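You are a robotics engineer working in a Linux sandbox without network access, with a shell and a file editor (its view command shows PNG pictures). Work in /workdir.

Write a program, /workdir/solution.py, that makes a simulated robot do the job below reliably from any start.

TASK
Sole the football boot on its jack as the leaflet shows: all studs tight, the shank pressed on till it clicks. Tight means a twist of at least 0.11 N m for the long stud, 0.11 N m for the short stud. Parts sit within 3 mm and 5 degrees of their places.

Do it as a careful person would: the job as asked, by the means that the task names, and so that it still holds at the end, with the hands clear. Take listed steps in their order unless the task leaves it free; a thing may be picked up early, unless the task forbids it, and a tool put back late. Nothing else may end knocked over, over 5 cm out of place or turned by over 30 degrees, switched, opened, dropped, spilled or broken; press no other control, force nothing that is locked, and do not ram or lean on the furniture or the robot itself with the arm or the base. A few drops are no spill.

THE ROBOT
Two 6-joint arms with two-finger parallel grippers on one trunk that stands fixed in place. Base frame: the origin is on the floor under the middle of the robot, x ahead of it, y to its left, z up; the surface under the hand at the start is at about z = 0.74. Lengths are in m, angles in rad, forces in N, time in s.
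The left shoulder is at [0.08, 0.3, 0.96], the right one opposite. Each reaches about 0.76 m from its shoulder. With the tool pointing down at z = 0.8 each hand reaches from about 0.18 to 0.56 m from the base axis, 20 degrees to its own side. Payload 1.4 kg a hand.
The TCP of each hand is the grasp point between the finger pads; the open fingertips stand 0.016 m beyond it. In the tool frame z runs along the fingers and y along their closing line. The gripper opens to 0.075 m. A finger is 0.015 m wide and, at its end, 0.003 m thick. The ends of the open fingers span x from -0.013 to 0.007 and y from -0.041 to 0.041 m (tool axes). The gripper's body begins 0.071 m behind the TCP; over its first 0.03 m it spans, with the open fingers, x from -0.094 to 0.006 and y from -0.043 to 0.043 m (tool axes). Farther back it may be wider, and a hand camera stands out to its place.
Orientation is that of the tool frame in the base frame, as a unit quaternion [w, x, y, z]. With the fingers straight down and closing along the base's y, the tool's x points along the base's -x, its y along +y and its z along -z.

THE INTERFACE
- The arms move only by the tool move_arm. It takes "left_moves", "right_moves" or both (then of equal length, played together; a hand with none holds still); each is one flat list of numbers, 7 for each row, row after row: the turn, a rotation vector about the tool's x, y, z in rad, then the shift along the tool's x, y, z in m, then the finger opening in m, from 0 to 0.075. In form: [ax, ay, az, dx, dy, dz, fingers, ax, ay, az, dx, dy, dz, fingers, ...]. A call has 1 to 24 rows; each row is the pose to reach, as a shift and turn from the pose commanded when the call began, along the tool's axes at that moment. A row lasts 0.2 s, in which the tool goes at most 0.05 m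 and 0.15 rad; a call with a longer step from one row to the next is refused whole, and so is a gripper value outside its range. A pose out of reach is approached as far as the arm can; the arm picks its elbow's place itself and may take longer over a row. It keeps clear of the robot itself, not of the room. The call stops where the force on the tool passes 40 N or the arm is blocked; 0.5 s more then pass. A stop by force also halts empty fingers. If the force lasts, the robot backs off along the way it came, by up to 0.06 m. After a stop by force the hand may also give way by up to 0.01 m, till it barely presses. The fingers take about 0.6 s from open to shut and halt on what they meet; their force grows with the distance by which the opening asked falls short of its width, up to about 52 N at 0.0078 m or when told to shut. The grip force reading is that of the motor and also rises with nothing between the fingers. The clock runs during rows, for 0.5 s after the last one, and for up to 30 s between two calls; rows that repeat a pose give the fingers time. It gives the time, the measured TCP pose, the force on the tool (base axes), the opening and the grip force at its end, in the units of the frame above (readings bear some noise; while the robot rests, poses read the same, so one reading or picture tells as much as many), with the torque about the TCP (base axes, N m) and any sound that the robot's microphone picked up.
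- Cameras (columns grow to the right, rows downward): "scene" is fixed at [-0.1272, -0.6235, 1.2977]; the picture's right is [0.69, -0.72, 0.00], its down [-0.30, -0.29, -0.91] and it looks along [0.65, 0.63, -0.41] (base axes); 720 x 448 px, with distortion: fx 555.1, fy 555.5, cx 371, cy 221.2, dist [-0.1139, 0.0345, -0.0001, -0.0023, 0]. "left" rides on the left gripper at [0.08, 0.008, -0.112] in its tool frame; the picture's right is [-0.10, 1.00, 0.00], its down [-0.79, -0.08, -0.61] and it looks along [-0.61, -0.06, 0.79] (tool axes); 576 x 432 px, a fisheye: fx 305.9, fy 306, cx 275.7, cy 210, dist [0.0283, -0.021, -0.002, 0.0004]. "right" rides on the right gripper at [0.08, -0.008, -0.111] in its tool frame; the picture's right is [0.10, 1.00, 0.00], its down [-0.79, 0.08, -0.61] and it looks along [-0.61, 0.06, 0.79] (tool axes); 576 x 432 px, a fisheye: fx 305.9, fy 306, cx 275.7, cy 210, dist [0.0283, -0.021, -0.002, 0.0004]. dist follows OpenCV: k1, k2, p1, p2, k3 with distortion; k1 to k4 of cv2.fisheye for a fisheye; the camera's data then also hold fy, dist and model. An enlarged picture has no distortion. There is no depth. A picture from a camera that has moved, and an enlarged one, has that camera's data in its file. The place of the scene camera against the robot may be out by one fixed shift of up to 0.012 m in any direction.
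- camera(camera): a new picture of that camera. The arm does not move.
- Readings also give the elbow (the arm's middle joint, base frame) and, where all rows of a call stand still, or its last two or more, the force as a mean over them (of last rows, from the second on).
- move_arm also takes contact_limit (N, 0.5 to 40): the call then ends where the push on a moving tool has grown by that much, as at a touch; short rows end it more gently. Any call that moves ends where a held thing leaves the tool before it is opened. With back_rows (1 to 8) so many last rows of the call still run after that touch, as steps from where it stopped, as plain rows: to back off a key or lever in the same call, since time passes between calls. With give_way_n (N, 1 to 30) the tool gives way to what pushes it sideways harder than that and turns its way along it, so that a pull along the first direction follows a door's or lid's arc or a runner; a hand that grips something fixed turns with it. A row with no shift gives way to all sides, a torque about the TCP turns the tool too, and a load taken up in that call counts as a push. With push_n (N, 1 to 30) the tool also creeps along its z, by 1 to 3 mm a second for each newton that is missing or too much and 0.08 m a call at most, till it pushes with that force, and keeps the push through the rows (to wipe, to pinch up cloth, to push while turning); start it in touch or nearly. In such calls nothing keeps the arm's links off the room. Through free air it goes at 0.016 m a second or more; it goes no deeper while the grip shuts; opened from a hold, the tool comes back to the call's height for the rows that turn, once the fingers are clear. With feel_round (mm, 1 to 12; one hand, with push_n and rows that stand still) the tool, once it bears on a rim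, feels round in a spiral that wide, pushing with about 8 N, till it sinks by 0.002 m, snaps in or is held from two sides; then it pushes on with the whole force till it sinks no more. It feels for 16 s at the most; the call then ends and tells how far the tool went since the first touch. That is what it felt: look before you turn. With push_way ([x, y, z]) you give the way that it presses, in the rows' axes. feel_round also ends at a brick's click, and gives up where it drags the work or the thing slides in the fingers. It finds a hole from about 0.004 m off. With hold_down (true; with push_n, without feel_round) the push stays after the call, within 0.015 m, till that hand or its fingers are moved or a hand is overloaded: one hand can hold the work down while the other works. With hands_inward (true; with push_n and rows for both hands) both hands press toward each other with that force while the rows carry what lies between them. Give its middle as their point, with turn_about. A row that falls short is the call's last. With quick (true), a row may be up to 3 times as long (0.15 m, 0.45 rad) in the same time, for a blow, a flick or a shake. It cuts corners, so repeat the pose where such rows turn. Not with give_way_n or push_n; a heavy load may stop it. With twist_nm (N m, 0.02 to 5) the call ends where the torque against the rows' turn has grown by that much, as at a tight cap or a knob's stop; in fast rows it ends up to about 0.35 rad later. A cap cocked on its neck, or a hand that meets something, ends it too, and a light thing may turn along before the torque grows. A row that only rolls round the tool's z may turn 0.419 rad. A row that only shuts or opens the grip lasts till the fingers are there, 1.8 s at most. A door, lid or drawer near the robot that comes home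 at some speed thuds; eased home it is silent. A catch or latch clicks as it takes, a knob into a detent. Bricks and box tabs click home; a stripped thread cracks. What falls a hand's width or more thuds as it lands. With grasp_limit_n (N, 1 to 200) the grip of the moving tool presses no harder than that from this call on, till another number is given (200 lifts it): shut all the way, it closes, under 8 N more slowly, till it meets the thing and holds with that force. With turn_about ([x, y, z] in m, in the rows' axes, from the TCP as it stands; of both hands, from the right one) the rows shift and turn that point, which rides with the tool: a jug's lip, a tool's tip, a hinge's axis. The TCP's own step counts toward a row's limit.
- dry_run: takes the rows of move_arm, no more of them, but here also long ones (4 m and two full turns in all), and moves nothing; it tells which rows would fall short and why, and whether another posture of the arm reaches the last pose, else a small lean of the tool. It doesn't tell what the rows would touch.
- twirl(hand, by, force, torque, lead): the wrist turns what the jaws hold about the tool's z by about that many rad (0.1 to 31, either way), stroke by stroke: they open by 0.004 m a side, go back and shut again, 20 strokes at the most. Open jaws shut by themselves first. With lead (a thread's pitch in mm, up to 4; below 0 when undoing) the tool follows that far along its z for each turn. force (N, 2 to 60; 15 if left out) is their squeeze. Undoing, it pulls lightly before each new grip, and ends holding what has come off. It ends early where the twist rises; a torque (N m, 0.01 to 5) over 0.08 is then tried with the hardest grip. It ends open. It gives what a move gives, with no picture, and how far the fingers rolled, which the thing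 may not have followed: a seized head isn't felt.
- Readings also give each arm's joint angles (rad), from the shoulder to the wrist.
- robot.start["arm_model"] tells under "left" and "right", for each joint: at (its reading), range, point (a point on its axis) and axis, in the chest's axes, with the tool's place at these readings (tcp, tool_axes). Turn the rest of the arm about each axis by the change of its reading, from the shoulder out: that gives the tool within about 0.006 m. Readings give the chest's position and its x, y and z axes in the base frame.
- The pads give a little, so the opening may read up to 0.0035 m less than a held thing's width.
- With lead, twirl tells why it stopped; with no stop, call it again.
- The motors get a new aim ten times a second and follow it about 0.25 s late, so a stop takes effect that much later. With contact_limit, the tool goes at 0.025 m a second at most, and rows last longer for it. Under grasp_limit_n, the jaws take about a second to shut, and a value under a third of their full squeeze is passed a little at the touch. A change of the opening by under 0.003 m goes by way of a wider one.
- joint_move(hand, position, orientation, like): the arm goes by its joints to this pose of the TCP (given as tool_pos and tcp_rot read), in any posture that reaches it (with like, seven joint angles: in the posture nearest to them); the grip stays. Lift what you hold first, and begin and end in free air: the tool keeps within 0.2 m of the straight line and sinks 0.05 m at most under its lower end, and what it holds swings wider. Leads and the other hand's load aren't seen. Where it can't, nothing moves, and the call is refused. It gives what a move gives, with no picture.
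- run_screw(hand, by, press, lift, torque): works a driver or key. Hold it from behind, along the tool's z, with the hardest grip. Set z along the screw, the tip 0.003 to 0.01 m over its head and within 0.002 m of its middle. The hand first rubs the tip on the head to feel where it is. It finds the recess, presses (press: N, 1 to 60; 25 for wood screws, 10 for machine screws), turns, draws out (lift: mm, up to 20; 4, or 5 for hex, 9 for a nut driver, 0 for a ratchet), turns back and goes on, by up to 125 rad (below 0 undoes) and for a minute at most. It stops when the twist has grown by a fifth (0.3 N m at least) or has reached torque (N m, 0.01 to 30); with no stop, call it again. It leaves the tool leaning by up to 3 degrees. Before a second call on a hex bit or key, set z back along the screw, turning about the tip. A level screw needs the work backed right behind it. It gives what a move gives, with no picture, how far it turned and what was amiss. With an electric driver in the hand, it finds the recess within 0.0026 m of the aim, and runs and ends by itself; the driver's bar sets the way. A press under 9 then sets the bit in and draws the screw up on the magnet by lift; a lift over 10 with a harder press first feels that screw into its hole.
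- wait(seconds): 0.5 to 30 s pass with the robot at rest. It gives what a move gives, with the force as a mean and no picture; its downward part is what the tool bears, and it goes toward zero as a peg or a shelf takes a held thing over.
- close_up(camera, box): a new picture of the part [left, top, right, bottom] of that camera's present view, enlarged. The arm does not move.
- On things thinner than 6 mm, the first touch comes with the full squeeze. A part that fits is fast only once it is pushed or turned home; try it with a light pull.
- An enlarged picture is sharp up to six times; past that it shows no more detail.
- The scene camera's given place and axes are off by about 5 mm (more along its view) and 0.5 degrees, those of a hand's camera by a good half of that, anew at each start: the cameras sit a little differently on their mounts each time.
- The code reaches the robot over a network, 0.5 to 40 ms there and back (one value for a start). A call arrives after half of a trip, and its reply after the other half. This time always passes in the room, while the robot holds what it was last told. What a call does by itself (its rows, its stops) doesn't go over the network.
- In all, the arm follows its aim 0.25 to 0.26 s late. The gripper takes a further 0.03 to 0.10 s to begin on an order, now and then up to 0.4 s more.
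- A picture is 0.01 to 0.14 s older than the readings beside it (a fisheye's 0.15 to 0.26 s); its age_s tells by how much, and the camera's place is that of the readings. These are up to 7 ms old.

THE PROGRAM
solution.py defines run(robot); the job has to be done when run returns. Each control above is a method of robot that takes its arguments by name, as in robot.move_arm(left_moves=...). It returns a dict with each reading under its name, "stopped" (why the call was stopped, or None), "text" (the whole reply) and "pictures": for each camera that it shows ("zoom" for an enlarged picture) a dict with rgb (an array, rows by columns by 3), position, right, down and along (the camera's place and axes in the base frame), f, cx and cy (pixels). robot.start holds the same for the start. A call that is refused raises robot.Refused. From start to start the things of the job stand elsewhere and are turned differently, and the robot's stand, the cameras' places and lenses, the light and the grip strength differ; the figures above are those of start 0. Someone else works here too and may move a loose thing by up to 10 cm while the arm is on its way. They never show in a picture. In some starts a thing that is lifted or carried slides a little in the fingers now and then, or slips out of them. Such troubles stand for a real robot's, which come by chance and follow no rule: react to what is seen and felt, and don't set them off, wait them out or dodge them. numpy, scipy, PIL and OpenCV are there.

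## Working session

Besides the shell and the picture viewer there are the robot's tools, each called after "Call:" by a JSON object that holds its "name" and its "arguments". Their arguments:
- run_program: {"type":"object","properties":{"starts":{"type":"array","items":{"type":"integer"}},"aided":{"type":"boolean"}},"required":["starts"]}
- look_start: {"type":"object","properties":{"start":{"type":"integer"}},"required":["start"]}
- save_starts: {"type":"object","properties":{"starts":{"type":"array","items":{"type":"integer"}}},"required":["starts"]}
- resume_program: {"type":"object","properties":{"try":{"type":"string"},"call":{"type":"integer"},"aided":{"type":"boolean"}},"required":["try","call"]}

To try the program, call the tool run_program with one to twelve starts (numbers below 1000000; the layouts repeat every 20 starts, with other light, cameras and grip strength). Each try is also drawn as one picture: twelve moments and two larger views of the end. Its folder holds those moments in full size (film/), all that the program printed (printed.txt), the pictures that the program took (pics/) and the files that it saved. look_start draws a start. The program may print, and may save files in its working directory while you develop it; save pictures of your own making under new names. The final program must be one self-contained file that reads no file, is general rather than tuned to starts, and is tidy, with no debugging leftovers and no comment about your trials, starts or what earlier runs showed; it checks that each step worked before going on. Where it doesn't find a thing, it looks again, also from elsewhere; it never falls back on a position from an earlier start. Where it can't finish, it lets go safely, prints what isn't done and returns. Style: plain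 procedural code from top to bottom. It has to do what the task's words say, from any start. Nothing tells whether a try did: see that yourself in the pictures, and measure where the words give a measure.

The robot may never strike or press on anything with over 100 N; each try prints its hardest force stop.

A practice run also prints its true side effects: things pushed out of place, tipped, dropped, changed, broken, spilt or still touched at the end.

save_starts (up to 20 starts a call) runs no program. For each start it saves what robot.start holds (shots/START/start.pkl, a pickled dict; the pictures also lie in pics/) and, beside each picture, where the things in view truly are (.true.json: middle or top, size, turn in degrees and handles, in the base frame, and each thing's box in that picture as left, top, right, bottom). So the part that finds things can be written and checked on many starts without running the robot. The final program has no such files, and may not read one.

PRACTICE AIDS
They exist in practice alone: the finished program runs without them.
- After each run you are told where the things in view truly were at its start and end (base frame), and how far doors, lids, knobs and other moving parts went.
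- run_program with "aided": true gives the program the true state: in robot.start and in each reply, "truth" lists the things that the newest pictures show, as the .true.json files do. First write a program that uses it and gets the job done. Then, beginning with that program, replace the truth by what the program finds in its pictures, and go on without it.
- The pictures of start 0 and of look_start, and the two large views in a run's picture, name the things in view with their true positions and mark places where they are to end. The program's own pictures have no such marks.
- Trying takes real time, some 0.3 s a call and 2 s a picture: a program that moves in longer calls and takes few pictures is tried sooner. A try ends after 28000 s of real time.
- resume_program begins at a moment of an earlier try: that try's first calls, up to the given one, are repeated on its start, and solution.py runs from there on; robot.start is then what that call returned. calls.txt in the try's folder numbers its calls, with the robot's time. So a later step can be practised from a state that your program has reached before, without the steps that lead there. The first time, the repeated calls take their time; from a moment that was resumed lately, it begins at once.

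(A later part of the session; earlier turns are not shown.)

Call:
{"name": "run_program", "arguments": {"starts": [100,101,102,104,106,107,108,111]}}

```text
start 100: the program ran to its end; ended at 219 s after 157 calls; force stops 0; side effects: none; picture: runs/041_start100/film.png
truly, at the start (base frame, m): sole plate middle [0.556, 0.372, 0.761], turned 24.0 degrees; long stud middle [0.414, -0.147, 0.76], turned -93.0 degrees; long stud middle [0.461, -0.2, 0.76], turned -93.0 degrees; short stud middle [0.417, -0.097, 0.758], turned -93.0 degrees; short stud middle [0.411, -0.197, 0.758], turned -93.0 degrees; short stud middle [0.467, -0.1, 0.758], turned -93.0 degrees; short stud middle [0.464, -0.15, 0.758], turned -93.0 degrees; shank middle [0.595, -0.109, 0.744], turned -58.0 degrees; stud holder middle [0.439, -0.149, 0.747], turned -93.0 degrees; plate rest middle [0.552, 0.373, 0.747], turned 24.0 degrees; football boot middle [0.538, 0.087, 0.833], turned -90.0 degrees; leaflet middle [0.788, -0.168, 0.873], turned -91.0 degrees
truly, at the end (base frame, m): sole plate middle [0.537, 0.087, 0.909], turned -90.0 degrees; long stud middle [0.56, 0.185, 0.92], turned -109.0 degrees; long stud middle [0.46, -0.198, 0.76], turned -94.0 degrees; short stud middle [0.417, -0.095, 0.758], turned -94.0 degrees; short stud middle [0.41, -0.195, 0.758], turned -94.0 degrees; short stud middle [0.467, -0.099, 0.758], turned -94.0 degrees; short stud middle [0.463, -0.149, 0.758], turned -94.0 degrees; shank middle [0.545, 0.118, 0.913], turned -90.0 degrees; plate rest middle [0.552, 0.373, 0.747], turned 24.0 degrees; stud holder middle [0.439, -0.147, 0.747], turned -94.0 degrees; football boot middle [0.537, 0.087, 0.833], turned -90.0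 degrees
ckpoint in0 call 89 t 117.7 real 335
  turned [ 1.2 -0.8  4.6] [ -0.42  -1.34 -65.33]
== checkpoint donelongstuds call 96 t 127.2 real 359
 locate shank_outline [ 589.4 -112.5  739.1] yaw 124.0 tilt [2.7 2.2] 0.87 1.0 0.0013260788571947766
MOVED shank [-0.069 -0.058]
 shank right [ 520.6 -170.6  739.1] yaw 135.7 tilt [2.7 2.2] [(180, 20, 30), (180, 20, 35), (-90, 0, 30), (-90, 0, 35)]
 locate shank_outline [ 592.  -111.6  734.7] yaw 123.4 tilt [2.6 2.4] 0.82 1.0 0.0018088003538778625
 shank right [ 592.  -111.6  734.7] yaw 123.4 tilt [2.6 2.4] [(-90, 0, 30), (-90, 0, 35), (-90, 0, 42), (-90, 0, 48)]
   miss [  5.8   5.2 -22.8  -1.9  -1.2   9.8]
   miss [-4.2 -1.6 -6.7 -7.9  9.8 -5.3]
   miss [ 0.7  0.8 -4.3 13.1  0.7  8.1]
   miss [ 0.2 -0.6  0.  -5.8 -1.5 -8.2]
  down [ 0.2 -0.6  1.1 -4.4 -1.  -5.9]
  on closing [ 0.8 -0.5 -0.1] [-0.16  0.05 -0.27] 0.069
== checkpoint shankright call 116 t 156.3 real 417
 spot [380. 120. 748.] yaw -75.0 tilt [0. 0.] 0.8596590074074811
 locate shank_outline [379.3 129.5 750.5] yaw 104.2 tilt [-1.1 -2. ] 0.9 1.0 0.0018115344597709308
 shank left [379.3 129.5 750.5] yaw 104.2 tilt [-1.1 -2. ] [(-90, 0, 30), (180, 10, 30), (180, 10, 35), (180, 10, 42)]
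   miss [  0.9  -6.  -29.1 -16.4  -2.3   9.6]
   miss [-2.8  2.3 -5.7 -1.4 15.8 -7.9]
   miss [-1.2  0.2 -0.9 -1.9 -0.8 -0.6]
   miss [-0.1 -0.8  0.1 -3.  -4.2 -3.6]
  down [ 0.5 -0.4  0.8 -1.3 -2.1 -3. ]
  on closing [0.5 0.2 0.4] [ 0.16 -0.14 -0.04] 0.0686
== checkpoint shankleft call 139 t 193.4 real 486
  shank [ 4.3 -0.2 36.5] yaw -0.2 tilt [0.7 0.2] 0.94 in hand [-0.  -0.1  1.6] [0.01 0.45 0.47]
   miss [  0.3   4.8 -26.1 -12.7  -4.4   2.7]
  shank [-5.6  1.7  9.8] yaw -0.2 tilt [0.3 0.7] 0.92 in hand [-0.1  0.   1.5] [ 0.03  0.08 -0.22]
   miss [ -1.6  -5.5   0.3  -7.4 -13.1  -3.2]
  shank [-1.8 -0.7 15.2] yaw -0.1 tilt [0.  0.4] 0.9 in hand [-0.1 -0.2  1.6] [-0.16  0.19  0.06]
   miss [ 0.6 -1.7 -4.9 -0.3 -4.9  0.9]
  shank [ 0.3  0.5 10.6] yaw -0.3 tilt [-0.4 -0. ] 0.9 in hand [-0.1 -0.1  1.6] [-0.12  0.1  -0.13]
   miss [-0.5  0.2 -0.3  6.3  0.7  5. ]
== checkpoint pegs call 148 t 205.0 real 511
l t=209.1 err [-0.1  2.1  5.2] lag [  2   5  12 -16  -4   0] F [5.6, -2.5, 4.4] T [0.07, 0.28, 0.0] w 0.0686 52.0 heard: snap
  pressed 2 True
  pegs [np.float64(1.0), np.float64(1.0), np.float64(0.0), np.float64(0.0), np.float64(0.0)]
== checkpoint doneshank call 155 t 212.6 real 524
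The plate lies on the boot, all studs are tight, and the shank has clicked on.
real time 528

start 101: the program ran to its end; ended at 213 s after 149 calls; force stops 0; side effects: none; picture: runs/041_start101/film.png
truly, at the start (base frame, m): sole plate middle [0.463, 0.355, 0.761], turned 0.0 degrees; long stud middle [0.485, -0.196, 0.76], turned -88.0 degrees; long stud middle [0.537, -0.244, 0.76], turned -88.0 degrees; short stud middle [0.483, -0.146, 0.758], turned -88.0 degrees; short stud middle [0.487, -0.246, 0.758], turned -88.0 degrees; short stud middle [0.533, -0.144, 0.758], turned -88.0 degrees; short stud middle [0.535, -0.194, 0.758], turned -88.0 degrees; shank middle [0.63, -0.087, 0.744], turned -96.0 degrees; plate rest middle [0.46, 0.358, 0.747], turned 0.0 degrees; stud holder middle [0.51, -0.195, 0.747], turned -88.0 degrees; football boot middle [0.538, 0.087, 0.833], turned -90.0 degrees; leaflet middle [0.803, -0.137, 0.873], turned -82.0 degrees
truly, at the end (base frame, m): sole plate middle [0.538, 0.086, 0.909], turned -90.0 degrees; long stud middle [0.56, 0.185, 0.92], turned -110.0 degrees; long stud middle [0.534, -0.242, 0.76], turned -89.0 degrees; short stud middle [0.483, -0.143, 0.758], turned -89.0 degrees; short stud middle [0.484, -0.243, 0.758], turned -89.0 degrees; short stud middle [0.532, -0.142, 0.758], turned -89.0 degrees; short stud middle [0.533, -0.192, 0.758], turned -89.0 degrees; shank middle [0.546, 0.117, 0.913], turned -90.0 degrees; plate rest middle [0.46, 0.358, 0.747], turned 0.0 degrees; stud holder middle [0.508, -0.193, 0.747], turned -89.0 degrees; football boot middle [0.538, 0.086, 0.833], turned -90.0 degrees
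 [-0.9 -0.9  1.7  2.6 -4.6  4.7]
  bore left [ 0.1 -0.3 -0. ] [-0.  0. -0.] 1.0
  spigot [0.3 0.3] [0.27 0.26]
  stud [1.6 0.1 4.2] yaw 11.7 tilt [-0.6 -0.3] place [ 0.2 -0.3] 0.0157
== checkpoint in0 call 84 t 113.6 real 306
  sole share left 0.7371847587719298
  turned [ 0.5 -0.7  4.5] [ -0.62  -1.61 -66.53]
== checkpoint donelongstuds call 91 t 122.1 real 329
 locate shank_outline [632.9 -88.3 747.5] yaw 81.3 tilt [0.1 0.3] 0.84 1.0 0.0031130138636151377
MOVED shank [-0.035 -0.019]
 shank right [ 598.3 -106.9  747.5] yaw 84.1 tilt [0.1 0.3] [(0, -20, 42), (0, -30, 42), (0, -30, 30), (0, -30, 35)]
   miss [ 32.6  22.3 -41.7  -4.2  21.6 -43.9]
   miss [ -4.1   0.6 -13.   -0.8   9.8  -5.2]
   miss [  1.2   0.9 -11.3   5.9 -14.4   9.2]
   miss [-1.3 -0.4 -3.   2.   4.7  1.9]
   miss [-0.1  1.7  0.1  1.9 -2.9  1.7]
  on closing [-3.1  2.1  9.2] [  0.73  -7.4  -15.93] 0.0208
== checkpoint shankright call 107 t 146.8 real 375
 spot [380. 120. 748.] yaw 30.0 tilt [0. 0.] 1
 locate shank_outline [384.  131.6 740.3] yaw 32.7 tilt [ 1.3 -0.4] 0.87 0.97 0.001959753462375907
 shank left [384.  131.6 740.3] yaw 32.7 tilt [ 1.3 -0.4] [(-90, 0, 30), (0, -20, 30), (0, -20, 35), (0, -20, 42)]
   miss [  8.1  -3.9 -16.9  21.6  35.   -2.8]
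   miss [-0.6 -3.7 -1.5  6.8 -1.  -2.5]
   miss [ 2.5  0.3 -0.6 -7.3 -8.5  1.1]
   miss [ 0.6 -0.3 -0.1 -3.8  0.9  2. ]
  down [-0.9  0.5 -0.  -1.7  4.8  2.5]
  on closing [ 0.4 -0.8  0.5] [ 0.24 -0.03 -0.1 ] 0.0689
== checkpoint shankleft call 130 t 184.8 real 442
  shank [ 4.2 -6.4 25. ] yaw -1.0 tilt [-0.9  1.7] 0.91 in hand [-0.2 -0.4  0.7] [-0.47 -0.62 -0.63]
   miss [  5.3   4.3 -15.   18.  -30.   17. ]
  shank [-5.   2.1 10.6] yaw 0.2 tilt [0.  0.9] 0.9 in hand [-0.3 -0.5  0.7] [-0.48 -0.67 -0.83]
   miss [ -2.2  -5.   -0.3  -0.5 -14.7  -6.3]
  shank [-0.1  0.1 14. ] yaw 0.2 tilt [-0.1 -0.5] 0.91 in hand [-0.2 -0.5  0.8] [-0.36 -0.55 -0.56]
   miss [-0.3 -0.  -3.6  2.7  6.7 -2.6]
  shank [-0.7 -0.4 11.9] yaw 1.9 tilt [ 1.3 -1.5] 0.85 in hand [-0.1 -0.7  1. ] [1.03 0.62 1.14]
   miss [ 0.2 -0.7 -1.4 -2.2  2.5 -3.9]
== checkpoint pegs call 139 t 197.8 real 467
l t=203.5 err [-5.5  2.4 -5.5] lag [  0  35 -82  51   0  -3] F [3.4, -1.6, 4.4] T [0.1, 0.19, 0.04] w 0.0689 59.1 heard: snap
  pressed 3 True
  pegs [np.float64(1.0), np.float64(1.0), np.float64(0.0), np.float64(0.0), np.float64(0.0)]
== checkpoint doneshank call 147 t 206.8 real 483
The plate lies on the boot, all studs are tight, and the shank has clicked on.
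real time 487

start 102: the program ran to its end; ended at 226 s after 160 calls; force stops 0; side effects: none; picture: runs/041_start102/film.png
truly, at the start (base frame, m): sole plate middle [0.423, 0.385, 0.761], turned -29.0 degrees; long stud middle [0.432, -0.207, 0.76], turned -91.0 degrees; long stud middle [0.481, -0.257, 0.76], turned -91.0 degrees; short stud middle [0.433, -0.157, 0.758], turned -91.0 degrees; short stud middle [0.431, -0.257, 0.758], turned -91.0 degrees; short stud middle [0.483, -0.157, 0.758], turned -91.0 degrees; short stud middle [0.482, -0.207, 0.758], turned -91.0 degrees; shank middle [0.608, -0.208, 0.744], turned -82.0 degrees; plate rest middle [0.421, 0.389, 0.747], turned -29.0 degrees; stud holder middle [0.457, -0.207, 0.747], turned -91.0 degrees; football boot middle [0.538, 0.087, 0.833], turned -90.0 degrees; leaflet middle [0.777, -0.173, 0.873], turned -79.0 degrees
truly, at the end (base frame, m): sole plate middle [0.537, 0.086, 0.909], turned -90.0 degrees; long stud middle [0.56, 0.185, 0.92], turned -106.0 degrees; long stud middle [0.479, -0.256, 0.76], turned -92.0 degrees; short stud middle [0.432, -0.155, 0.758], turned -92.0 degrees; short stud middle [0.429, -0.254, 0.758], turned -92.0 degrees; short stud middle [0.482, -0.156, 0.758], turned -92.0 degrees; short stud middle [0.481, -0.206, 0.758], turned -92.0 degrees; shank middle [0.545, 0.116, 0.913], turned -90.0 degrees; plate rest middle [0.421, 0.389, 0.747], turned -29.0 degrees; stud holder middle [0.456, -0.205, 0.747], turned -92.0 degrees; football boot middle [0.537, 0.086, 0.833], turned -90.0 degrees
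ocate shank_outline [ 603.2 -203.7  743.7] yaw 93.9 tilt [-0.2 -0.8] 0.85 1.0 0.0012478268841130133
MOVED shank [-0.034 -0.004]
 shank right [ 568.8 -207.4  743.7] yaw 91.1 tilt [-0.2 -0.8] [(-90, 0, 30), (-90, 0, 35), (0, -40, 30), (0, -40, 35)]
   miss [ 39.4  -3.9 -28.3  24.5  21.   61.2]
   miss [-1.3  0.6 -5.1 20.9 10.  36.4]
   miss [  1.4  -0.8   0.6 -11.9  -2.9 -14.1]
   miss [0.2 0.2 0.2 3.8 1.2 6.1]
  down [ 1.2  0.9  1.4  4.4 -2.6  4. ]
  on closing [-0.5 -0.9 -0.3] [-0.54  0.15 -0.22] 0.0688
== checkpoint shankright call 111 t 153.1 real 394
 spot [380. 120. 748.] yaw -75.0 tilt [0. 0.] 0.859267999859415
 locate shank_outline [383.3 110.9 752.1] yaw 107.7 tilt [-0.8  1. ] 0.87 1.0 0.0021623399574249116
 shank left [383.3 110.9 752.1] yaw 107.7 tilt [-0.8  1. ] [(-90, 0, 30), (180, 0, 30), (180, 0, 35), (180, 0, 42)]
   miss [  2.2   2.3 -33.  -31.5   0.9  -8.5]
   miss [-4.4  2.4 -4.8 -3.4 21.1 -3.4]
   miss [ 1.  -1.7 -4.5  2.7 -0.8  4.8]
   miss [-0.8  2.1 -0.5 -3.5  1.4 -8.5]
   miss [-0.4 -1.4 -0.6  4.7  1.5  1.5]
   miss [-0.3  0.8  1.4 -0.3  3.5  2.2]
  down [ 0.9  1.2 -0.2  0.5  1.6  0.2]
  on closing [-0.9 -0.7  0.2] [-0.31 -0.14  0.16] 0.0687
== checkpoint shankleft call 138 t 195.9 real 462
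  shank [-3.6 -3.6 44.9] yaw -0.6 tilt [ 0.7 -0.8] 0.94 in hand [-0.2  1.6  0.5] [ 0.48  0.01 -0.19]
   miss [  4.6  -5.  -34.2 -12.1  14.1  10.3]
  shank [-0.2  4.6 10.4] yaw 0.2 tilt [0.2 0.6] 0.92 in hand [-0.2  1.6  0.4] [ 0.62  0.   -0.22]
   miss [ -4.7  -0.2  -0.3  -3.7 -12.6  -3. ]
  shank [ 0.  -0.1 13.5] yaw 0.2 tilt [0.  0.5] 0.93 in hand [-0.2  1.6  0.4] [0.53 0.13 0.02]
   miss [ 0.  -0.1 -3.2  2.  -8.7  0.6]
  shank [ 1.7 -0.7 11.6] yaw -0.1 tilt [-0.1  0. ] 0.93 in hand [-0.2  1.6  0.4] [ 0.51 -0.01 -0.27]
   miss [ 0.8  1.7 -1.3  1.   0.4  0.8]
  shank [ 0.6 -0.6 10.3] yaw -0.0 tilt [-0.   0.1] 0.92 in hand [-0.2  1.5  0.5] [ 0.43  0.02 -0.21]
   miss [0.5 0.7 0.  0.5 0.2 0.4]
  shank [-0.4 -0.5 10.8] yaw -0.0 tilt [-0. -0.] 0.95 in hand [-0.2  1.6  0.4] [ 0.48 -0.02 -0.26]
   miss [ 0.5 -0.4 -0.4  0.1  0.9  0.8]
== checkpoint pegs call 151 t 213.3 real 491
l t=217.4 err [-0.3  0.1  4.2] lag [  0   2  14 -17  -1   0] F [0.9, -0.2, 2.5] T [-0.17, 0.17, -0.06] w 0.0687 57.1 heard: snap
  pressed 2 True
  pegs [np.float64(1.0), np.float64(1.0), np.float64(0.0), np.float64(0.0), np.float64(0.0)]
== checkpoint doneshank call 158 t 220.5 real 503
The plate lies on the boot, all studs are tight, and the shank has clicked on.
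real time 507

start 104: the program ran to its end; ended at 212 s after 149 calls; force stops 0; side effects: none; picture: runs/041_start104/film.png
truly, at the start (base frame, m): sole plate middle [0.598, 0.353, 0.761], turned -11.0 degrees; long stud middle [0.387, -0.209, 0.76], turned -56.0 degrees; long stud middle [0.456, -0.223, 0.76], turned -56.0 degrees; short stud middle [0.358, -0.168, 0.758], turned -56.0 degrees; short stud middle [0.415, -0.251, 0.758], turned -56.0 degrees; short stud middle [0.4, -0.14, 0.758], turned -56.0 degrees; short stud middle [0.428, -0.181, 0.758], turned -56.0 degrees; shank middle [0.604, -0.187, 0.744], turned -96.0 degrees; stud holder middle [0.407, -0.195, 0.747], turned -56.0 degrees; football boot middle [0.538, 0.087, 0.833], turned -90.0 degrees; plate rest middle [0.595, 0.356, 0.747], turned -11.0 degrees; leaflet middle [0.797, -0.197, 0.873], turned -76.0 degrees
truly, at the end (base frame, m): sole plate middle [0.538, 0.086, 0.909], turned -90.0 degrees; long stud middle [0.56, 0.184, 0.92], turned -62.0 degrees; long stud middle [0.454, -0.222, 0.76], turned -57.0 degrees; short stud middle [0.357, -0.166, 0.758], turned -56.0 degrees; short stud middle [0.412, -0.249, 0.758], turned -56.0 degrees; short stud middle [0.399, -0.138, 0.758], turned -56.0 degrees; short stud middle [0.426, -0.18, 0.758], turned -57.0 degrees; shank middle [0.546, 0.116, 0.913], turned -90.0 degrees; stud holder middle [0.405, -0.194, 0.747], turned -57.0 degrees; football boot middle [0.537, 0.086, 0.833], turned -90.0 degrees; plate rest middle [0.595, 0.356, 0.747], turned -11.0 degrees
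. ] yaw 84.8 tilt [ 1.4 -0.5] 0.82 1.0 0.0013889454724176464
 shank right [ 605.  -185.9  745. ] yaw 84.8 tilt [ 1.4 -0.5] [(-90, 0, 30), (-90, 0, 35), (0, -30, 30), (0, -30, 35)]
   miss [  2.4  -4.4 -27.9 -10.3  -6.2 -13.6]
   miss [-3.8  6.3 -5.5  8.5  9.  17.9]
   miss [-0.1  0.6 -6.4  3.6  3.6 -3.8]
   miss [-1.6  0.2 -0.7 -2.7  6.2 -1.1]
   miss [ 1.2 -1.2  0.7 -0.2 -7.3  6.7]
   miss [ 1.3  1.2  1.4 -2.2 -3.  -7.2]
   miss [-1.1 -0.8 -0.2 -4.5  1.6 -4.6]
  down [-1.6 -0.9 -0.2 -4.5  1.6 -4.6]
  on closing [ 1.3 -0.4  0.5] [-0.36 -0.56  0.24] 0.0687
== checkpoint shankright call 102 t 139.8 real 372
 spot [380. 120. 748.] yaw -75.0 tilt [0. 0.] 0.8584854255989939
 locate shank_outline [381.5 102.8 759.2] yaw 107.8 tilt [-1.6  1.4] 0.83 0.97 0.0021824737476015756
 shank left [381.5 102.8 759.2] yaw 107.8 tilt [-1.6  1.4] [(-90, 0, 30), (180, 0, 30), (180, 0, 35), (180, 0, 42)]
   miss [ -3.   -1.8 -36.2 -39.2 -16.3  -8.3]
   miss [ -4.3   4.   -4.8 -10.8  13.9 -12. ]
   miss [ 0.8  0.3 -4.6 -0.3  2.3 -8.8]
   miss [-0.7  1.  -1.2 -2.1 -3.6 -1.8]
   miss [0.  0.4 0.  0.5 2.8 7. ]
  down [0.4 0.2 1.2 3.3 1.2 5.6]
  on closing [-0.  -0.2  0.1] [-0.28  0.28 -0.24] 0.069
== checkpoint shankleft call 127 t 180.1 real 444
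  shank [-3.8 -1.6 45.4] yaw -0.4 tilt [ 1.  -0.6] 0.95 in hand [-0.2  0.3  1.7] [ 0.26 -0.    0.21]
   miss [  3.7  -5.6 -34.6 -18.7  10.7   5.7]
  shank [-2.4  1.4 17.4] yaw 0.7 tilt [0.3 0.2] 0.95 in hand [-0.1  0.2  1.7] [0.23 0.18 0.54]
   miss [-1.1 -2.8 -7.  -2.5 -3.7 -9.4]
  shank [-0.9 -1.2  8. ] yaw 0.0 tilt [-0.1 -3.9] 0.84 in hand [-0.1 -0.8  2.7] [ 4.37 -0.    0.25]
   miss [ 0.  -0.7  3.4  1.3 -3.4 -0.1]
  shank [-0.1  1.1 11.9] yaw 0.0 tilt [ 0.1 -0.1] 0.92 in hand [-0.1  0.2  1.8] [0.23 0.1  0.38]
   miss [-1.  -0.2 -1.6 -0.9  1.4 -0.8]
  shank [ 0.2 -1.9  8.3] yaw -0.4 tilt [-0.3 -3.3] 0.83 in hand [-0.2 -0.8  2.7] [ 3.73 -0.19 -0.01]
   miss [ 2.2  0.4  2.3  0.2 58.6 -0.3]
  shank [ 0.1  0.4 11.9] yaw -0.3 tilt [0. 2.] 0.91 in hand [-0.2  0.4  1.7] [ 0.39 -0.06  0.01]
   miss [ -0.4   0.   -2.    0.5 -35.3   6.4]
== checkpoint pegs call 140 t 198.3 real 491
l t=202.5 err [3.  0.7 8.6] lag [ 1 12  8  2 -8  3] F [0.6, 1.1, 2.9] T [-0.19, -0.04, -0.09] w 0.069 51.1 heard: snap
  pressed 2 True
  pegs [np.float64(1.0), np.float64(1.0), np.float64(0.0), np.float64(0.0), np.float64(0.0)]
== checkpoint doneshank call 147 t 205.6 real 507
The plate lies on the boot, all studs are tight, and the shank has clicked on.
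real time 511

start 106: the program ran to its end; ended at 223 s after 157 calls; force stops 0; side effects: none; picture: runs/041_start106/film.png
truly, at the start (base frame, m): sole plate middle [0.586, 0.422, 0.761], turned -8.0 degrees; long stud middle [0.451, -0.153, 0.76], turned -118.0 degrees; long stud middle [0.472, -0.221, 0.76], turned -118.0 degrees; short stud middle [0.474, -0.109, 0.758], turned -118.0 degrees; short stud middle [0.428, -0.197, 0.758], turned -118.0 degrees; short stud middle [0.519, -0.132, 0.758], turned -118.0 degrees; short stud middle [0.496, -0.176, 0.758], turned -118.0 degrees; shank middle [0.601, -0.221, 0.744], turned -83.0 degrees; stud holder middle [0.473, -0.165, 0.747], turned -118.0 degrees; football boot middle [0.538, 0.087, 0.833], turned -90.0 degrees; plate rest middle [0.583, 0.426, 0.747], turned -8.0 degrees; leaflet middle [0.812, -0.175, 0.873], turned -86.0 degrees
truly, at the end (base frame, m): sole plate middle [0.538, 0.087, 0.909], turned -90.0 degrees; long stud middle [0.56, 0.185, 0.92], turned -139.0 degrees; long stud middle [0.47, -0.219, 0.76], turned -118.0 degrees; short stud middle [0.473, -0.107, 0.758], turned -118.0 degrees; short stud middle [0.426, -0.195, 0.758], turned -118.0 degrees; short stud middle [0.517, -0.131, 0.758], turned -118.0 degrees; short stud middle [0.493, -0.175, 0.758], turned -118.0 degrees; shank middle [0.545, 0.118, 0.913], turned -90.0 degrees; stud holder middle [0.471, -0.163, 0.747], turned -118.0 degrees; football boot middle [0.537, 0.087, 0.833], turned -90.0 degrees; plate rest middle [0.583, 0.426, 0.747], turned -8.0 degrees
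2 1.0 0.0024071647272301236
 shank right [ 662.1 -149.   751.9] yaw 88.0 tilt [ 0.9 -1.3] [(-90, 0, 42), (0, -40, 48), (0, -30, 48), (0, -40, 42)]
   miss [ -1.2   8.7 -32.   33.5 -30.   37.6]
   miss [-2.7 -3.7 -5.8 -5.4 14.7  6.1]
   miss [-0.6 -0.7 -5.3 -1.5  0.8 -0.2]
   miss [-0.5  0.9 -0.1  3.4 -3.4 10.4]
   miss [ 1.4 -0.9  1.2 -2.4 -1.8 -5.8]
   miss [-1.6  0.3 -0.4 -1.9  4.  -9.8]
   miss [-0.4 -0.3 -1.7 -4.7  4.3  2.7]
  down [ 1.6 -0.3  1.5 -1.  -6.5  3.9]
  on closing [0.1 1.  0.4] [-0.01 -0.62  1.67] 0.0687
== checkpoint shankright call 108 t 148.3 real 366
 spot [380. 180. 748.] yaw -75.0 tilt [0. 0.] 1
 locate shank_outline [389.6 182.1 746.3] yaw 111.4 tilt [-0.3 -1.4] 0.9 0.97 0.0021411610071467345
 shank left [389.6 182.1 746.3] yaw 111.4 tilt [-0.3 -1.4] [(-90, 0, 30), (180, 10, 30), (180, 10, 35), (180, 10, 42)]
   miss [  5.4  -6.4 -28.2 -16.6   0.3   2.4]
   miss [-4.3  4.  -6.5 10.6 10.9  3.5]
   miss [ 0.4  1.5 -4.   1.1  5.7 -0.4]
   miss [  1.1  -2.3   1.2  -5.  -10.5  -0.2]
   miss [-1.3 -0.3 -0.   2.2  4.3  2. ]
   miss [-0.4 -0.6  0.1  1.2  0.6  4.3]
  down [-0.1 -0.1  1.1 -0.2 -2.2  4. ]
  on closing [0.  0.7 0.1] [-0.13 -0.25 -0.11] 0.0688
== checkpoint shankleft call 135 t 192.0 real 441
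  shank [ 3.  -2.5 40.7] yaw -0.5 tilt [0.4 0.8] 0.92 in hand [-0.2 -1.2  1.5] [0.26 0.18 0.01]
   miss [  2.3   3.6 -30.4  -6.3 -15.1   7.6]
  shank [-1.3 -0.   7.9] yaw -0.8 tilt [0.4 0.8] 0.95 in hand [-0.2 -1.4  1.7] [ 0.05  0.1  -0.17]
   miss [ -0.2  -1.3   2.5  -6.3 -13.2  12. ]
  shank [-0.3 -1.  10.2] yaw 0.2 tilt [0.  0.4] 0.92 in hand [-0.2 -1.3  1.7] [-0.02  0.2   0.02]
   miss [ 1.  -0.3  0.1  0.4 -6.2 -4.1]
  shank [-0.5  0.2 12.7] yaw 0.7 tilt [ 0.4 -1.8] 0.84 in hand [-0.1 -2.   2.2] [1.77 0.59 0.68]
   miss [-0.7 -0.6 -1.9 -0.9  1.  -1.2]
  shank [ 0.7 -1.3 11.3] yaw 0.9 tilt [ 0.7 -3. ] 0.85 in hand [-0.  -2.4  2.6] [2.87 0.79 1.05]
   miss [ 1.2  0.8 -0.6 -9.2 32.5 -9.2]
  shank [ 0.1  0.7 10.6] yaw -0.1 tilt [-0.2  1.2] 0.91 in hand [-0.2 -1.4  1.7] [0.06 0.38 0.34]
   miss [-0.   0.1 -0.8 -0.5  8.4 -3.8]
== checkpoint pegs call 148 t 210.3 real 475
l t=214.6 err [-0.8 -0.3  5.1] lag [ -3   3  15 -18  -4   7] F [2.5, -2.9, 3.3] T [0.37, 0.1, 0.12] w 0.0688 58.1 heard: snap
  pressed 2 True
  pegs [np.float64(1.0), np.float64(1.0), np.float64(0.0), np.float64(0.0), np.float64(0.0)]
== checkpoint doneshank call 155 t 217.4 real 488
The plate lies on the boot, all studs are tight, and the shank has clicked on.
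real time 492

start 107: the program ran to its end; ended at 249 s after 177 calls; force stops 0; side effects: none; picture: runs/041_start107/film.png
truly, at the start (base frame, m): sole plate middle [0.554, 0.419, 0.761], turned 7.0 degrees; long stud middle [0.445, -0.18, 0.76], turned -118.0 degrees; long stud middle [0.466, -0.248, 0.76], turned -118.0 degrees; short stud middle [0.468, -0.136, 0.758], turned -118.0 degrees; short stud middle [0.422, -0.224, 0.758], turned -118.0 degrees; short stud middle [0.513, -0.159, 0.758], turned -118.0 degrees; short stud middle [0.489, -0.204, 0.758], turned -118.0 degrees; shank middle [0.599, -0.195, 0.744], turned -96.0 degrees; stud holder middle [0.467, -0.192, 0.747], turned -118.0 degrees; plate rest middle [0.551, 0.421, 0.747], turned 7.0 degrees; football boot middle [0.538, 0.087, 0.833], turned -90.0 degrees; leaflet middle [0.792, -0.142, 0.873], turned -96.0 degrees
truly, at the end (base frame, m): sole plate middle [0.539, 0.087, 0.909], turned -90.0 degrees; long stud middle [0.56, 0.185, 0.92], turned -134.0 degrees; long stud middle [0.464, -0.245, 0.76], turned -118.0 degrees; short stud middle [0.467, -0.133, 0.758], turned -119.0 degrees; short stud middle [0.42, -0.221, 0.758], turned -118.0 degrees; short stud middle [0.511, -0.157, 0.758], turned -119.0 degrees; short stud middle [0.487, -0.201, 0.758], turned -118.0 degrees; shank middle [0.546, 0.117, 0.913], turned -90.0 degrees; stud holder middle [0.465, -0.189, 0.747], turned -118.0 degrees; plate rest middle [0.551, 0.421, 0.747], turned 7.0 degrees; football boot middle [0.538, 0.087, 0.833], turned -90.0 degrees
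5), (0, -20, 42)]
 locate shank_outline [433.3  66.1 740.3] yaw 31.2 tilt [ 0.9 -1.4] 0.78 1.0 0.002317184109848431
 shank left [433.3  66.1 740.3] yaw 31.2 tilt [ 0.9 -1.4] [(0, -20, 42), (-90, 0, 48), (0, -20, 48), (0, -30, 42)]
   miss [  0.9  -4.8 -36.  -15.    0.8  -3.9]
   miss [  0.3   2.5 -13.6  -5.1  -6.    6.9]
   miss [ 1.4 -0.5 -0.  -3.5 -2.7 -3.7]
  on closing [-8.8  5.6 11. ] [ -0.62  -9.63 -17.36] 0.0207
== checkpoint shankleft call 122 t 172.2 real 430
 spot [380. 120. 748.] yaw 15.0 tilt [0. 0.] 0.7941497511200822
 locate shank_outline [385.2 121.8 744.2] yaw 15.7 tilt [ 1.1 -0. ] 0.79 0.99 0.0021766112767176364
 shank left [385.2 121.8 744.2] yaw 15.7 tilt [ 1.1 -0. ] [(-90, 0, 30), (0, -10, 30), (0, -10, 35), (0, 0, 30)]
   miss [  1.3  -3.5 -28.5  26.4   4.1  -1.7]
   miss [ 0.6  0.6 -5.6  9.2 -1.9  9.5]
   miss [-1.   0.4 -1.2  1.2  1.9 -4.3]
   miss [ 0.   0.3  0.3  0.6  4.8 -5.8]
  down [ 0.   0.2  0.8 -0.6  3.2 -5.5]
  on closing [-0.2 -0.9 -0. ] [-0.5   0.23 -0.14] 0.0689
== checkpoint shankleft call 145 t 204.7 real 491
  shank [ 2.  -0.7 40.5] yaw -0.6 tilt [-0.6  0. ] 0.93 in hand [-0.1  0.4  1.2] [-0.11 -0.28 -0.34]
   miss [  0.2   2.3 -30.2  10.5  -0.   10.5]
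  shank [-3.8 -0.3 10.7] yaw 0.3 tilt [0.4 0.7] 0.92 in hand [-0.   0.3  1.2] [ 0.09 -0.33 -0.42]
   miss [  0.2  -3.8  -0.5  -7.6 -14.2  -6.5]
  shank [ 0.7 -0.7 10.3] yaw 2.1 tilt [ 1.4 -1.4] 0.89 in hand [ 0.  -0.3  1.7] [1.27 1.1  1.64]
   miss [ 0.1  0.6  0.5 -0.3  4.4 -1. ]
== checkpoint pegs call 152 t 214.9 real 511
  pressed 7 False
  pegs [np.float64(0.0), np.float64(0.0), np.float64(0.0), np.float64(0.0), np.float64(0.0)]
  shank [ 3.1 -1.8 21.6] yaw -0.8 tilt [ 0.1 -1.1] 0.92 in hand [-0.2  0.4  1.2] [ 0.   -0.36 -0.55]
   miss [  1.8   3.4 -11.2  -2.   20.3  11.4]
  shank [-1.8  0.2  9.4] yaw -0.1 tilt [-0.3  0.9] 0.94 in hand [-0.1  0.3  1.2] [-0.07 -0.43 -0.67]
   miss [ -0.3  -1.8   0.8   4.9 -14.8   0.1]
  shank [-0.3 -0.2 10. ] yaw -0.0 tilt [-0.2  0.3] 0.87 in hand [-0.1  0.4  1.1] [-0.16 -0.43 -0.62]
   miss [ 0.2 -0.3  0.3  3.  -3.5  0.6]
== checkpoint pegs call 168 t 235.2 real 552
l t=239.6 err [-0.6  1.5  4.9] lag [ 4 10  1 -7  6  6] F [2.6, -2.0, 3.1] T [0.23, 0.16, 0.07] w 0.0689 59.9 heard: snap
  pressed 2 True
  pegs [np.float64(1.0), np.float64(1.0), np.float64(0.0), np.float64(0.0), np.float64(0.0)]
== checkpoint doneshank call 175 t 243.5 real 565
The plate lies on the boot, all studs are tight, and the shank has clicked on.
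real time 570

start 108: the program ran to its end; ended at 206 s after 147 calls; force stops 0; side effects: none; picture: runs/041_start108/film.png
truly, at the start (base frame, m): sole plate middle [0.659, 0.344, 0.761], turned -14.0 degrees; long stud middle [0.449, -0.215, 0.76], turned -113.0 degrees; long stud middle [0.475, -0.28, 0.76], turned -113.0 degrees; short stud middle [0.468, -0.169, 0.758], turned -113.0 degrees; short stud middle [0.429, -0.261, 0.758], turned -113.0 degrees; short stud middle [0.514, -0.188, 0.758], turned -113.0 degrees; short stud middle [0.495, -0.234, 0.758], turned -113.0 degrees; shank middle [0.605, -0.177, 0.744], turned -88.0 degrees; stud holder middle [0.472, -0.225, 0.747], turned -113.0 degrees; football boot middle [0.538, 0.087, 0.833], turned -90.0 degrees; plate rest middle [0.656, 0.347, 0.747], turned -14.0 degrees; leaflet middle [0.763, -0.297, 0.873], turned -96.0 degrees
truly, at the end (base frame, m): sole plate middle [0.539, 0.088, 0.909], turned -90.0 degrees; long stud middle [0.56, 0.185, 0.92], turned -126.0 degrees; long stud middle [0.474, -0.279, 0.76], turned -113.0 degrees; short stud middle [0.467, -0.167, 0.758], turned -113.0 degrees; short stud middle [0.428, -0.259, 0.758], turned -113.0 degrees; short stud middle [0.513, -0.187, 0.758], turned -113.0 degrees; short stud middle [0.494, -0.233, 0.758], turned -113.0 degrees; shank middle [0.547, 0.118, 0.913], turned -89.0 degrees; stud holder middle [0.471, -0.223, 0.747], turned -113.0 degrees; football boot middle [0.538, 0.087, 0.833], turned -90.0 degrees; plate rest middle [0.656, 0.347, 0.747], turned -14.0 degrees; leaflet middle [0.763, -0.297, 0.873], turned -96.0 degrees
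bore left [-0.5 -0.7 -0. ] [-0.  0. -0.] 1.0
  spigot [0. 0.] [0.44 0.34]
  stud [1.4 0.3 4. ] yaw 11.9 tilt [-0.4 -0.1] place [0. 0.] 0.016
== checkpoint in0 call 78 t 105.8 real 297
  sole share left 0.7429139467137298
  turned [ 0.6 -0.4  4.5] [ -0.18  -1.37 -66.3 ]
== checkpoint donelongstuds call 85 t 114.2 real 323
 locate shank_outline [ 615.6 -167.9  758.3] yaw 93.1 tilt [-2.3  0.1] 0.69 1.0 0.001397397723714524
MOVED shank [-0.007 -0.03 ]
 shank right [ 608.7 -198.1  758.3] yaw 102.2 tilt [-2.3  0.1] [(-90, 0, 30), (-90, 0, 35), (-90, 0, 42), (-90, 0, 48)]
   miss [   2.5   22.2  -32.7   -0.8  -16.1 -175.1]
   miss [-4.9  5.2 -6.   0.9  7.9  9.3]
   miss [-1.   1.2 -5.8 -6.4  3.9 -8.7]
   miss [ 2.4  0.7  1.5  8.  -5.5  7.1]
   miss [-1.1 -0.2 -1.   1.   5.7  0.5]
   miss [-0.9  0.9  0.2 -2.7 -0.8  2.5]
  down [-0.3  0.3  1.7  1.5 -4.5  9.9]
  on closing [-0.2  0.5 -0.4] [-0.15 -0.17  0.39] 0.0687
== checkpoint shankright call 104 t 141.7 real 374
 spot [380. 120. 748.] yaw -75.0 tilt [0. 0.] 0.8589767138337976
 locate shank_outline [383.6 106.9 746.2] yaw 108.7 tilt [ 0.2 -1.8] 0.9 1.0 0.0021724696881014294
 shank left [383.6 106.9 746.2] yaw 108.7 tilt [ 0.2 -1.8] [(-90, 0, 30), (180, 0, 30), (180, 0, 35), (180, 0, 42)]
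   miss [  4.5  -5.2 -27.3 -25.6  18.6   7.8]
   miss [-1.7  3.6 -6.9  6.4  1.4 -2.9]
   miss [ 0.6  1.   0.2 -4.8 -4.3 -6.3]
   miss [ 0.8 -1.4  0.5  2.7 -1.6  4.9]
   miss [-1.4 -0.2 -0.7  0.  -0.3 -0.3]
   miss [ 0.7 -0.4 -0.2 -3.7  6.1 -2.2]
  down [ 0.1  0.4  0.9 -4.   8.  -2.1]
  on closing [-0.5 -0.6  0.2] [-0.77 -0.14  0.18] 0.0687
== checkpoint shankleft call 130 t 182.7 real 448
  shank [ 4.   0.3 40. ] yaw -0.9 tilt [0.2 0.7] 0.9 in hand [-0.1  0.3  1.6] [ 0.12  0.02 -0.28]
   miss [ -1.    4.1 -29.8  -3.8 -12.4  15.8]
  shank [ 0.1 -1.8 12.2] yaw -1.8 tilt [-0.6 -0.8] 0.85 in hand [-0.2 -0.4  2.1] [ 1.52 -1.07 -1.72]
   miss [ 1.4  0.  -1.6  0.3  2.8 18.5]
  shank [-0.7 -0.2 11.4] yaw 0.8 tilt [ 0.4 -0.1] 0.89 in hand [-0.2  0.1  1.7] [ 0.66  0.08 -0.25]
   miss [  0.3  -0.6  -1.1  -6.8   1.7 -14. ]
== checkpoint pegs call 137 t 191.8 real 475
l t=197.3 err [-0.5 -0.  10.3] lag [ -2  13  16 -20  -4   7] F [-1.3, -0.5, 4.5] T [0.02, 0.14, 0.04] w 0.0687 59.0 heard: snap
  pressed 3 True
  pegs [np.float64(1.0), np.float64(1.0), np.float64(0.0), np.float64(0.0), np.float64(0.0)]
== checkpoint doneshank call 145 t 200.6 real 497
The plate lies on the boot, all studs are tight, and the shank has clicked on.
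real time 501

start 111: the program ran to its end; ended at 197 s after 142 calls; force stops 0; side effects: none; picture: runs/041_start111/film.png
truly, at the start (base frame, m): sole plate middle [0.453, 0.35, 0.761], turned 15.0 degrees; long stud middle [0.409, -0.172, 0.76], turned -77.0 degrees; long stud middle [0.469, -0.21, 0.76], turned -77.0 degrees; short stud middle [0.398, -0.123, 0.758], turned -77.0 degrees; short stud middle [0.421, -0.221, 0.758], turned -77.0 degrees; short stud middle [0.447, -0.112, 0.758], turned -77.0 degrees; short stud middle [0.458, -0.161, 0.758], turned -77.0 degrees; shank middle [0.583, -0.165, 0.744], turned -59.0 degrees; plate rest middle [0.45, 0.352, 0.747], turned 15.0 degrees; stud holder middle [0.434, -0.167, 0.747], turned -77.0 degrees; football boot middle [0.538, 0.087, 0.833], turned -90.0 degrees; leaflet middle [0.776, -0.165, 0.873], turned -98.0 degrees
truly, at the end (base frame, m): sole plate middle [0.538, 0.086, 0.909], turned -90.0 degrees; long stud middle [0.56, 0.185, 0.92], turned -85.0 degrees; long stud middle [0.467, -0.208, 0.76], turned -78.0 degrees; short stud middle [0.397, -0.121, 0.758], turned -78.0 degrees; short stud middle [0.419, -0.219, 0.758], turned -78.0 degrees; short stud middle [0.446, -0.111, 0.758], turned -78.0 degrees; short stud middle [0.457, -0.16, 0.758], turned -78.0 degrees; shank middle [0.546, 0.116, 0.913], turned -89.0 degrees; plate rest middle [0.45, 0.352, 0.747], turned 15.0 degrees; stud holder middle [0.432, -0.165, 0.747], turned -78.0 degrees; football boot middle [0.538, 0.087, 0.833], turned -90.0 degrees
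 0. -0.] 1.0
  spigot [ 0.1 -0.5] [0.36 0.44]
  stud [ 0.2 -0.2  4.5] yaw 11.7 tilt [-0.5  0.1] place [-0.6 -0.2] 0.016
== checkpoint in0 call 77 t 102.2 real 287
  turned [-0.1 -0.5  4.4] [ -0.5   -2.25 -65.31]
== checkpoint donelongstuds call 84 t 111.4 real 317
 locate shank_outline [ 584.2 -159.5  750.8] yaw 119.1 tilt [-1.1 -1.4] 0.82 1.0 0.001437118127543992
MOVED shank [-0.052  0.023]
 shank right [ 532.4 -136.5  750.8] yaw 107.3 tilt [-1.1 -1.4] [(-90, 0, 30), (-90, 0, 35), (-90, 0, 42), (0, -40, 30)]
 locate shank_outline [ 583.2 -159.5  751.1] yaw 119.7 tilt [-0.3 -1.7] 0.81 1.0 0.001973861664743617
 shank right [ 583.2 -159.5  751.1] yaw 119.7 tilt [-0.3 -1.7] [(-90, 0, 30), (-90, 0, 35), (180, 40, 30), (180, 30, 30)]
   miss [  2.7  -2.4 -31.3   8.  -13.9   1.6]
   miss [ -4.   -2.1  -4.6  -3.8  23.1 -11.7]
   miss [ 0.9 -0.1 -5.1 -0.3 -4.6 -2.8]
   miss [-0.7 -0.5 -0.4  2.5  2.   2.9]
  down [-1.1 -0.2  1.3  2.1  1.3  5.2]
  on closing [-0.4 -0.1 -0.1] [ 0.16 -0.01  0.17] 0.0689
== checkpoint shankright call 104 t 139.6 real 370
 spot [380. 120. 748.] yaw -75.0 tilt [0. 0.] 0.8599505889238429
 locate shank_outline [382.2 109.7 752. ] yaw 110.5 tilt [-0.3  0. ] 0.86 1.0 0.002094780504513163
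 shank left [382.2 109.7 752. ] yaw 110.5 tilt [-0.3  0. ] [(-90, 0, 30), (180, 0, 30), (180, 0, 35), (180, 0, 42)]
   miss [  4.4  -4.5 -32.4 -46.3  -2.8  -9.7]
   miss [-3.9  4.4 -7.1 12.7  6.  -5. ]
   miss [ 1.7 -1.2 -3.7 -4.   3.3  3.1]
   miss [-0.8  0.3  0.7  3.7 -2.7  2.4]
  down [-0.1  1.   1.4  3.7 -2.7  2.4]
  on closing [-0.9 -0.5 -0.3] [-0.35  0.29 -0.47] 0.0687
== checkpoint shankleft call 126 t 175.1 real 435
  shank [-1.1 -1.5 45.9] yaw -1.3 tilt [0.4 0.6] 0.94 in hand [-0.3  0.3  1.6] [ 0.57 -0.3  -0.63]
   miss [  1.8  -2.5 -35.6  -7.3 -10.4  23.8]
  shank [-2.9  1.8  9. ] yaw 0.0 tilt [0.6 1. ] 0.94 in hand [-0.4  0.2  1.7] [ 0.44 -0.34 -0.73]
   miss [ -1.9  -2.9   1.3  -9.4 -17.4  -0.7]
  shank [-0.3 -1.5 11.9] yaw 2.2 tilt [ 1.4 -3.4] 0.79 in hand [-0.1 -1.3  2.9] [3.56 0.92 1.37]
   miss [ 0.1 -0.5 -0.3 -1.2  6.7 -3.7]
== checkpoint pegs call 133 t 184.1 real 454
l t=188.3 err [0.1 1.9 4.9] lag [  2   1  17 -20  -6   2] F [1.0, -0.1, 3.0] T [-0.19, 0.25, -0.06] w 0.0687 59.3 heard: snap
  pressed 2 True
  pegs [np.float64(1.0), np.float64(1.0), np.float64(0.0), np.float64(0.0), np.float64(0.0)]
== checkpoint doneshank call 140 t 191.1 real 467
The plate lies on the boot, all studs are tight, and the shank has clicked on.
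real time 471
```

```bash
cd /workdir; for s in 106 107; do echo == $s; grep -n "MOVED\|locate\|shank right\|shank left\|checkpoint\|spot\|t=" runs/041_start$s/printed.txt | cut -c1-170; done; for s in 100 101 102 104 108 111; do echo == $s; grep  "MOVED\|locate plate\|locate holder" runs/041_start$s/printed.txt | cut -c1-60; done
```

```text
== 106
3:== checkpoint seen call 13 t 10.2 real 41
4: locate plate_outline [581.4 429.8 759.4] yaw -5.7 tilt [ 1.  -1.1] 0.87 0.96 0.0005552167424464804
5:MOVED plate [-0.008 -0.084]
6: locate plate_outline [581.5 426.3 761. ] yaw -5.9 tilt [ 0.8 -1.3] 0.75 1.0 0.0005837210031363467
11:== checkpoint plateheld call 29 t 31.6 real 97
20:== checkpoint donesoleplate call 41 t 47.6 real 141
21: locate holder_rim [ 475.7 -161.5  754.9] yaw 59.4 tilt [-0.1 -2.2] 0.79 1.0 0.0006051733190214649
23: locate holder_rim [ 475.9 -163.1  755.8] yaw 64.5 tilt [ 0.5 -0.6] 0.77 0.99 0.00043297323926261717
24:MOVED holder [-0.012 -0.046]
26: locate holder_rim [ 476.3 -161.3  756.1] yaw 64.8 tilt [ 0.8 -0.2] 0.73 0.94 0.00036451497133290904
38:== checkpoint in0 call 75 t 101.7 real 274
40:== checkpoint donelongstuds call 82 t 110.2 real 294
41: locate shank_outline [ 599.6 -215.6  746.2] yaw 92.8 tilt [ 0.  -0.4] 0.85 1.0 0.0012716029321698042
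42:MOVED shank [-0.016  0.023]
43: shank right [ 583.3 -192.8  746.2] yaw 97.8 tilt [ 0.  -0.4] [(-90, 0, 30), (-90, 0, 35), (-90, 0, 42), (0, -40, 30)]
44: locate shank_outline [ 662.1 -149.   751.9] yaw 88.0 tilt [ 0.9 -1.3] 0.72 1.0 0.0024071647272301236
45: shank right [ 662.1 -149.   751.9] yaw 88.0 tilt [ 0.9 -1.3] [(-90, 0, 42), (0, -40, 48), (0, -30, 48), (0, -40, 42)]
55:== checkpoint shankright call 108 t 148.3 real 366
56: spot [380. 180. 748.] yaw -75.0 tilt [0. 0.] 1
57: locate shank_outline [389.6 182.1 746.3] yaw 111.4 tilt [-0.3 -1.4] 0.9 0.97 0.0021411610071467345
58: shank left [389.6 182.1 746.3] yaw 111.4 tilt [-0.3 -1.4] [(-90, 0, 30), (180, 10, 30), (180, 10, 35), (180, 10, 42)]
67:== checkpoint shankleft call 135 t 192.0 real 441
80:== checkpoint pegs call 148 t 210.3 real 475
81:l t=214.6 err [-0.8 -0.3  5.1] lag [ -3   3  15 -18  -4   7] F [2.5, -2.9, 3.3] T [0.37, 0.1, 0.12] w 0.0688 58.1 heard: snap
84:== checkpoint doneshank call 155 t 217.4 real 488
== 107
4:== checkpoint seen call 15 t 12.3 real 47
5: locate plate_outline [550.1 420.4 757.1] yaw 7.8 tilt [ 2.  -0.4] 0.78 0.98 0.0005141623758334155
6:MOVED plate [-0.005  0.039]
7: locate plate_outline [551.5 417.3 756.6] yaw 7.3 tilt [ 2.1 -0.7] 0.72 1.0 0.0005628560144436083
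13:== checkpoint plateheld call 33 t 36.3 real 103
24:== checkpoint donesoleplate call 47 t 55.9 real 165
25: locate holder_rim [ 469.9 -195.3  752.6] yaw 61.0 tilt [0.1 0.5] 0.82 1.0 0.0005592175075479891
27: locate holder_rim [ 468.  -191.8  752.5] yaw 62.5 tilt [ 1.4 -0.8] 0.77 0.94 0.0004944813393725811
28:MOVED holder [-0.021  0.007]
41:== checkpoint in0 call 78 t 106.8 real 294
43:== checkpoint donelongstuds call 85 t 115.2 real 321
44: locate shank_outline [ 599.2 -195.5  748.3] yaw 83.0 tilt [0.9 0.5] 0.82 1.0 0.001333870844052808
45:MOVED shank [-0.06  -0.038]
46: shank right [ 539.4 -233.8  748.3] yaw 68.1 tilt [0.9 0.5] [(0, -20, 30), (0, -20, 35), (-90, 0, 30), (0, -20, 42)]
51:== checkpoint shankright call 97 t 133.1 real 357
52: spot [380. 120. 748.] yaw 30.0 tilt [0. 0.] 1
53: locate shank_outline [382.  123.7 743.9] yaw 31.3 tilt [ 0.5 -0.5] 0.76 1.0 0.0019046581275480306
54: shank left [382.  123.7 743.9] yaw 31.3 tilt [ 0.5 -0.5] [(-90, 0, 30), (0, -20, 30), (0, -20, 35), (0, -20, 42)]
55: locate shank_outline [433.3  66.1 740.3] yaw 31.2 tilt [ 0.9 -1.4] 0.78 1.0 0.002317184109848431
56: shank left [433.3  66.1 740.3] yaw 31.2 tilt [ 0.9 -1.4] [(0, -20, 42), (-90, 0, 48), (0, -20, 48), (0, -30, 42)]
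61:== checkpoint shankleft call 122 t 172.2 real 430
62: spot [380. 120. 748.] yaw 15.0 tilt [0. 0.] 0.7941497511200822
63: locate shank_outline [385.2 121.8 744.2] yaw 15.7 tilt [ 1.1 -0. ] 0.79 0.99 0.0021766112767176364
64: shank left [385.2 121.8 744.2] yaw 15.7 tilt [ 1.1 -0. ] [(-90, 0, 30), (0, -10, 30), (0, -10, 35), (0, 0, 30)]
71:== checkpoint shankleft call 145 t 204.7 real 491
78:== checkpoint pegs call 152 t 214.9 real 511
87:== checkpoint pegs call 168 t 235.2 real 552
88:l t=239.6 err [-0.6  1.5  4.9] lag [ 4 10  1 -7  6  6] F [2.6, -2.0, 3.1] T [0.23, 0.16, 0.07] w 0.0689 59.9 heard: snap
91:== checkpoint doneshank call 175 t 243.5 real 565
== 100
 locate plate_outline [554.8 378.5 760.4] yaw 25.2 tilt [ 0.
MOVED plate [-0.037  0.074]
 locate plate_outline [554.9 377.5 757.7] yaw 25.1 tilt [ 0.
 locate holder_rim [ 435.  -157.2  747.9] yaw 88.7 tilt [2.7
 locate holder_rim [ 441.7 -152.7  758.5] yaw 87.8 tilt [-0.
MOVED holder [-0.002 -0.059]
 locate holder_rim [ 442.5 -151.   759.8] yaw 88.3 tilt [-0.
 locate holder_rim [ 443.2 -150.5  758.8] yaw 88.4 tilt [-1.
MOVED shank [-0.069 -0.058]
== 101
 locate plate_outline [455.9 353.  757.3] yaw 0.7 tilt [3.3 
MOVED plate [ 0.001 -0.043]
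 locate plate_outline [454.3 356.2 753.7] yaw 0.6 tilt [ 3.6
 locate holder_rim [ 510.5 -199.1  753.2] yaw 89.4 tilt [ 1.
 locate holder_rim [ 510.8 -188.2  747.1] yaw 92.2 tilt [ 2.
MOVED holder [-0.015  0.034]
 locate holder_rim [ 514.2 -186.4  749.2] yaw 92.7 tilt [ 2.
MOVED shank [-0.035 -0.019]
== 102
 locate plate_outline [428.2 383.9 760.2] yaw -28.1 tilt [-1
MOVED plate [0.009 0.099]
 locate plate_outline [430.7 387.4 764.2] yaw -28.3 tilt [-2
 locate holder_rim [ 452.9 -203.7  752.1] yaw 86.8 tilt [ 2.
 locate holder_rim [ 454.3 -220.6  761.9] yaw 89.7 tilt [0.7
MOVED holder [-0.038  0.009]
 locate holder_rim [ 455.2 -217.8  760. ] yaw 90.0 tilt [1. 
MOVED shank [-0.034 -0.004]
== 104
 locate plate_outline [608.7 358.3 773.5] yaw -9.1 tilt [-4.
MOVED plate [-0.05  -0.013]
 locate holder_rim [ 407.  -196.5  755.3] yaw 125.1 tilt [1.
 locate holder_rim [ 402.3 -217.1  768.5] yaw 125.2 tilt [0.
MOVED holder [-0.012  0.024]
MOVED shank [-0.058  0.054]
== 108
 locate plate_outline [656.1 346.4 753.9] yaw -13.2 tilt [1.
MOVED plate [ 0.023 -0.02 ]
 locate holder_rim [ 482.2 -218.5  762.2] yaw 68.4 tilt [-3.
 locate holder_rim [ 472.3 -223.7  753.1] yaw 67.8 tilt [ 1.
MOVED holder [-0.037  0.056]
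 locate holder_rim [ 475.3 -220.5  752.1] yaw 68.1 tilt [ 1.
MOVED shank [-0.007 -0.03 ]
== 111
 locate plate_outline [456.9 346.7 761.6] yaw 18.1 tilt [-0.
MOVED plate [ 0.064 -0.049]
 locate plate_outline [555.4 381.1 760.2] yaw -161.7 tilt [-
 locate holder_rim [ 436.8 -161.2  756.7] yaw 101.0 tilt [ 0
 locate holder_rim [ 431.4 -171.9  759. ] yaw 105.3 tilt [1.
MOVED holder [-0.038 -0.04 ]
 locate holder_rim [ 431.2 -168.5  757.5] yaw 105.6 tilt [1.
MOVED shank [-0.052  0.023]
```

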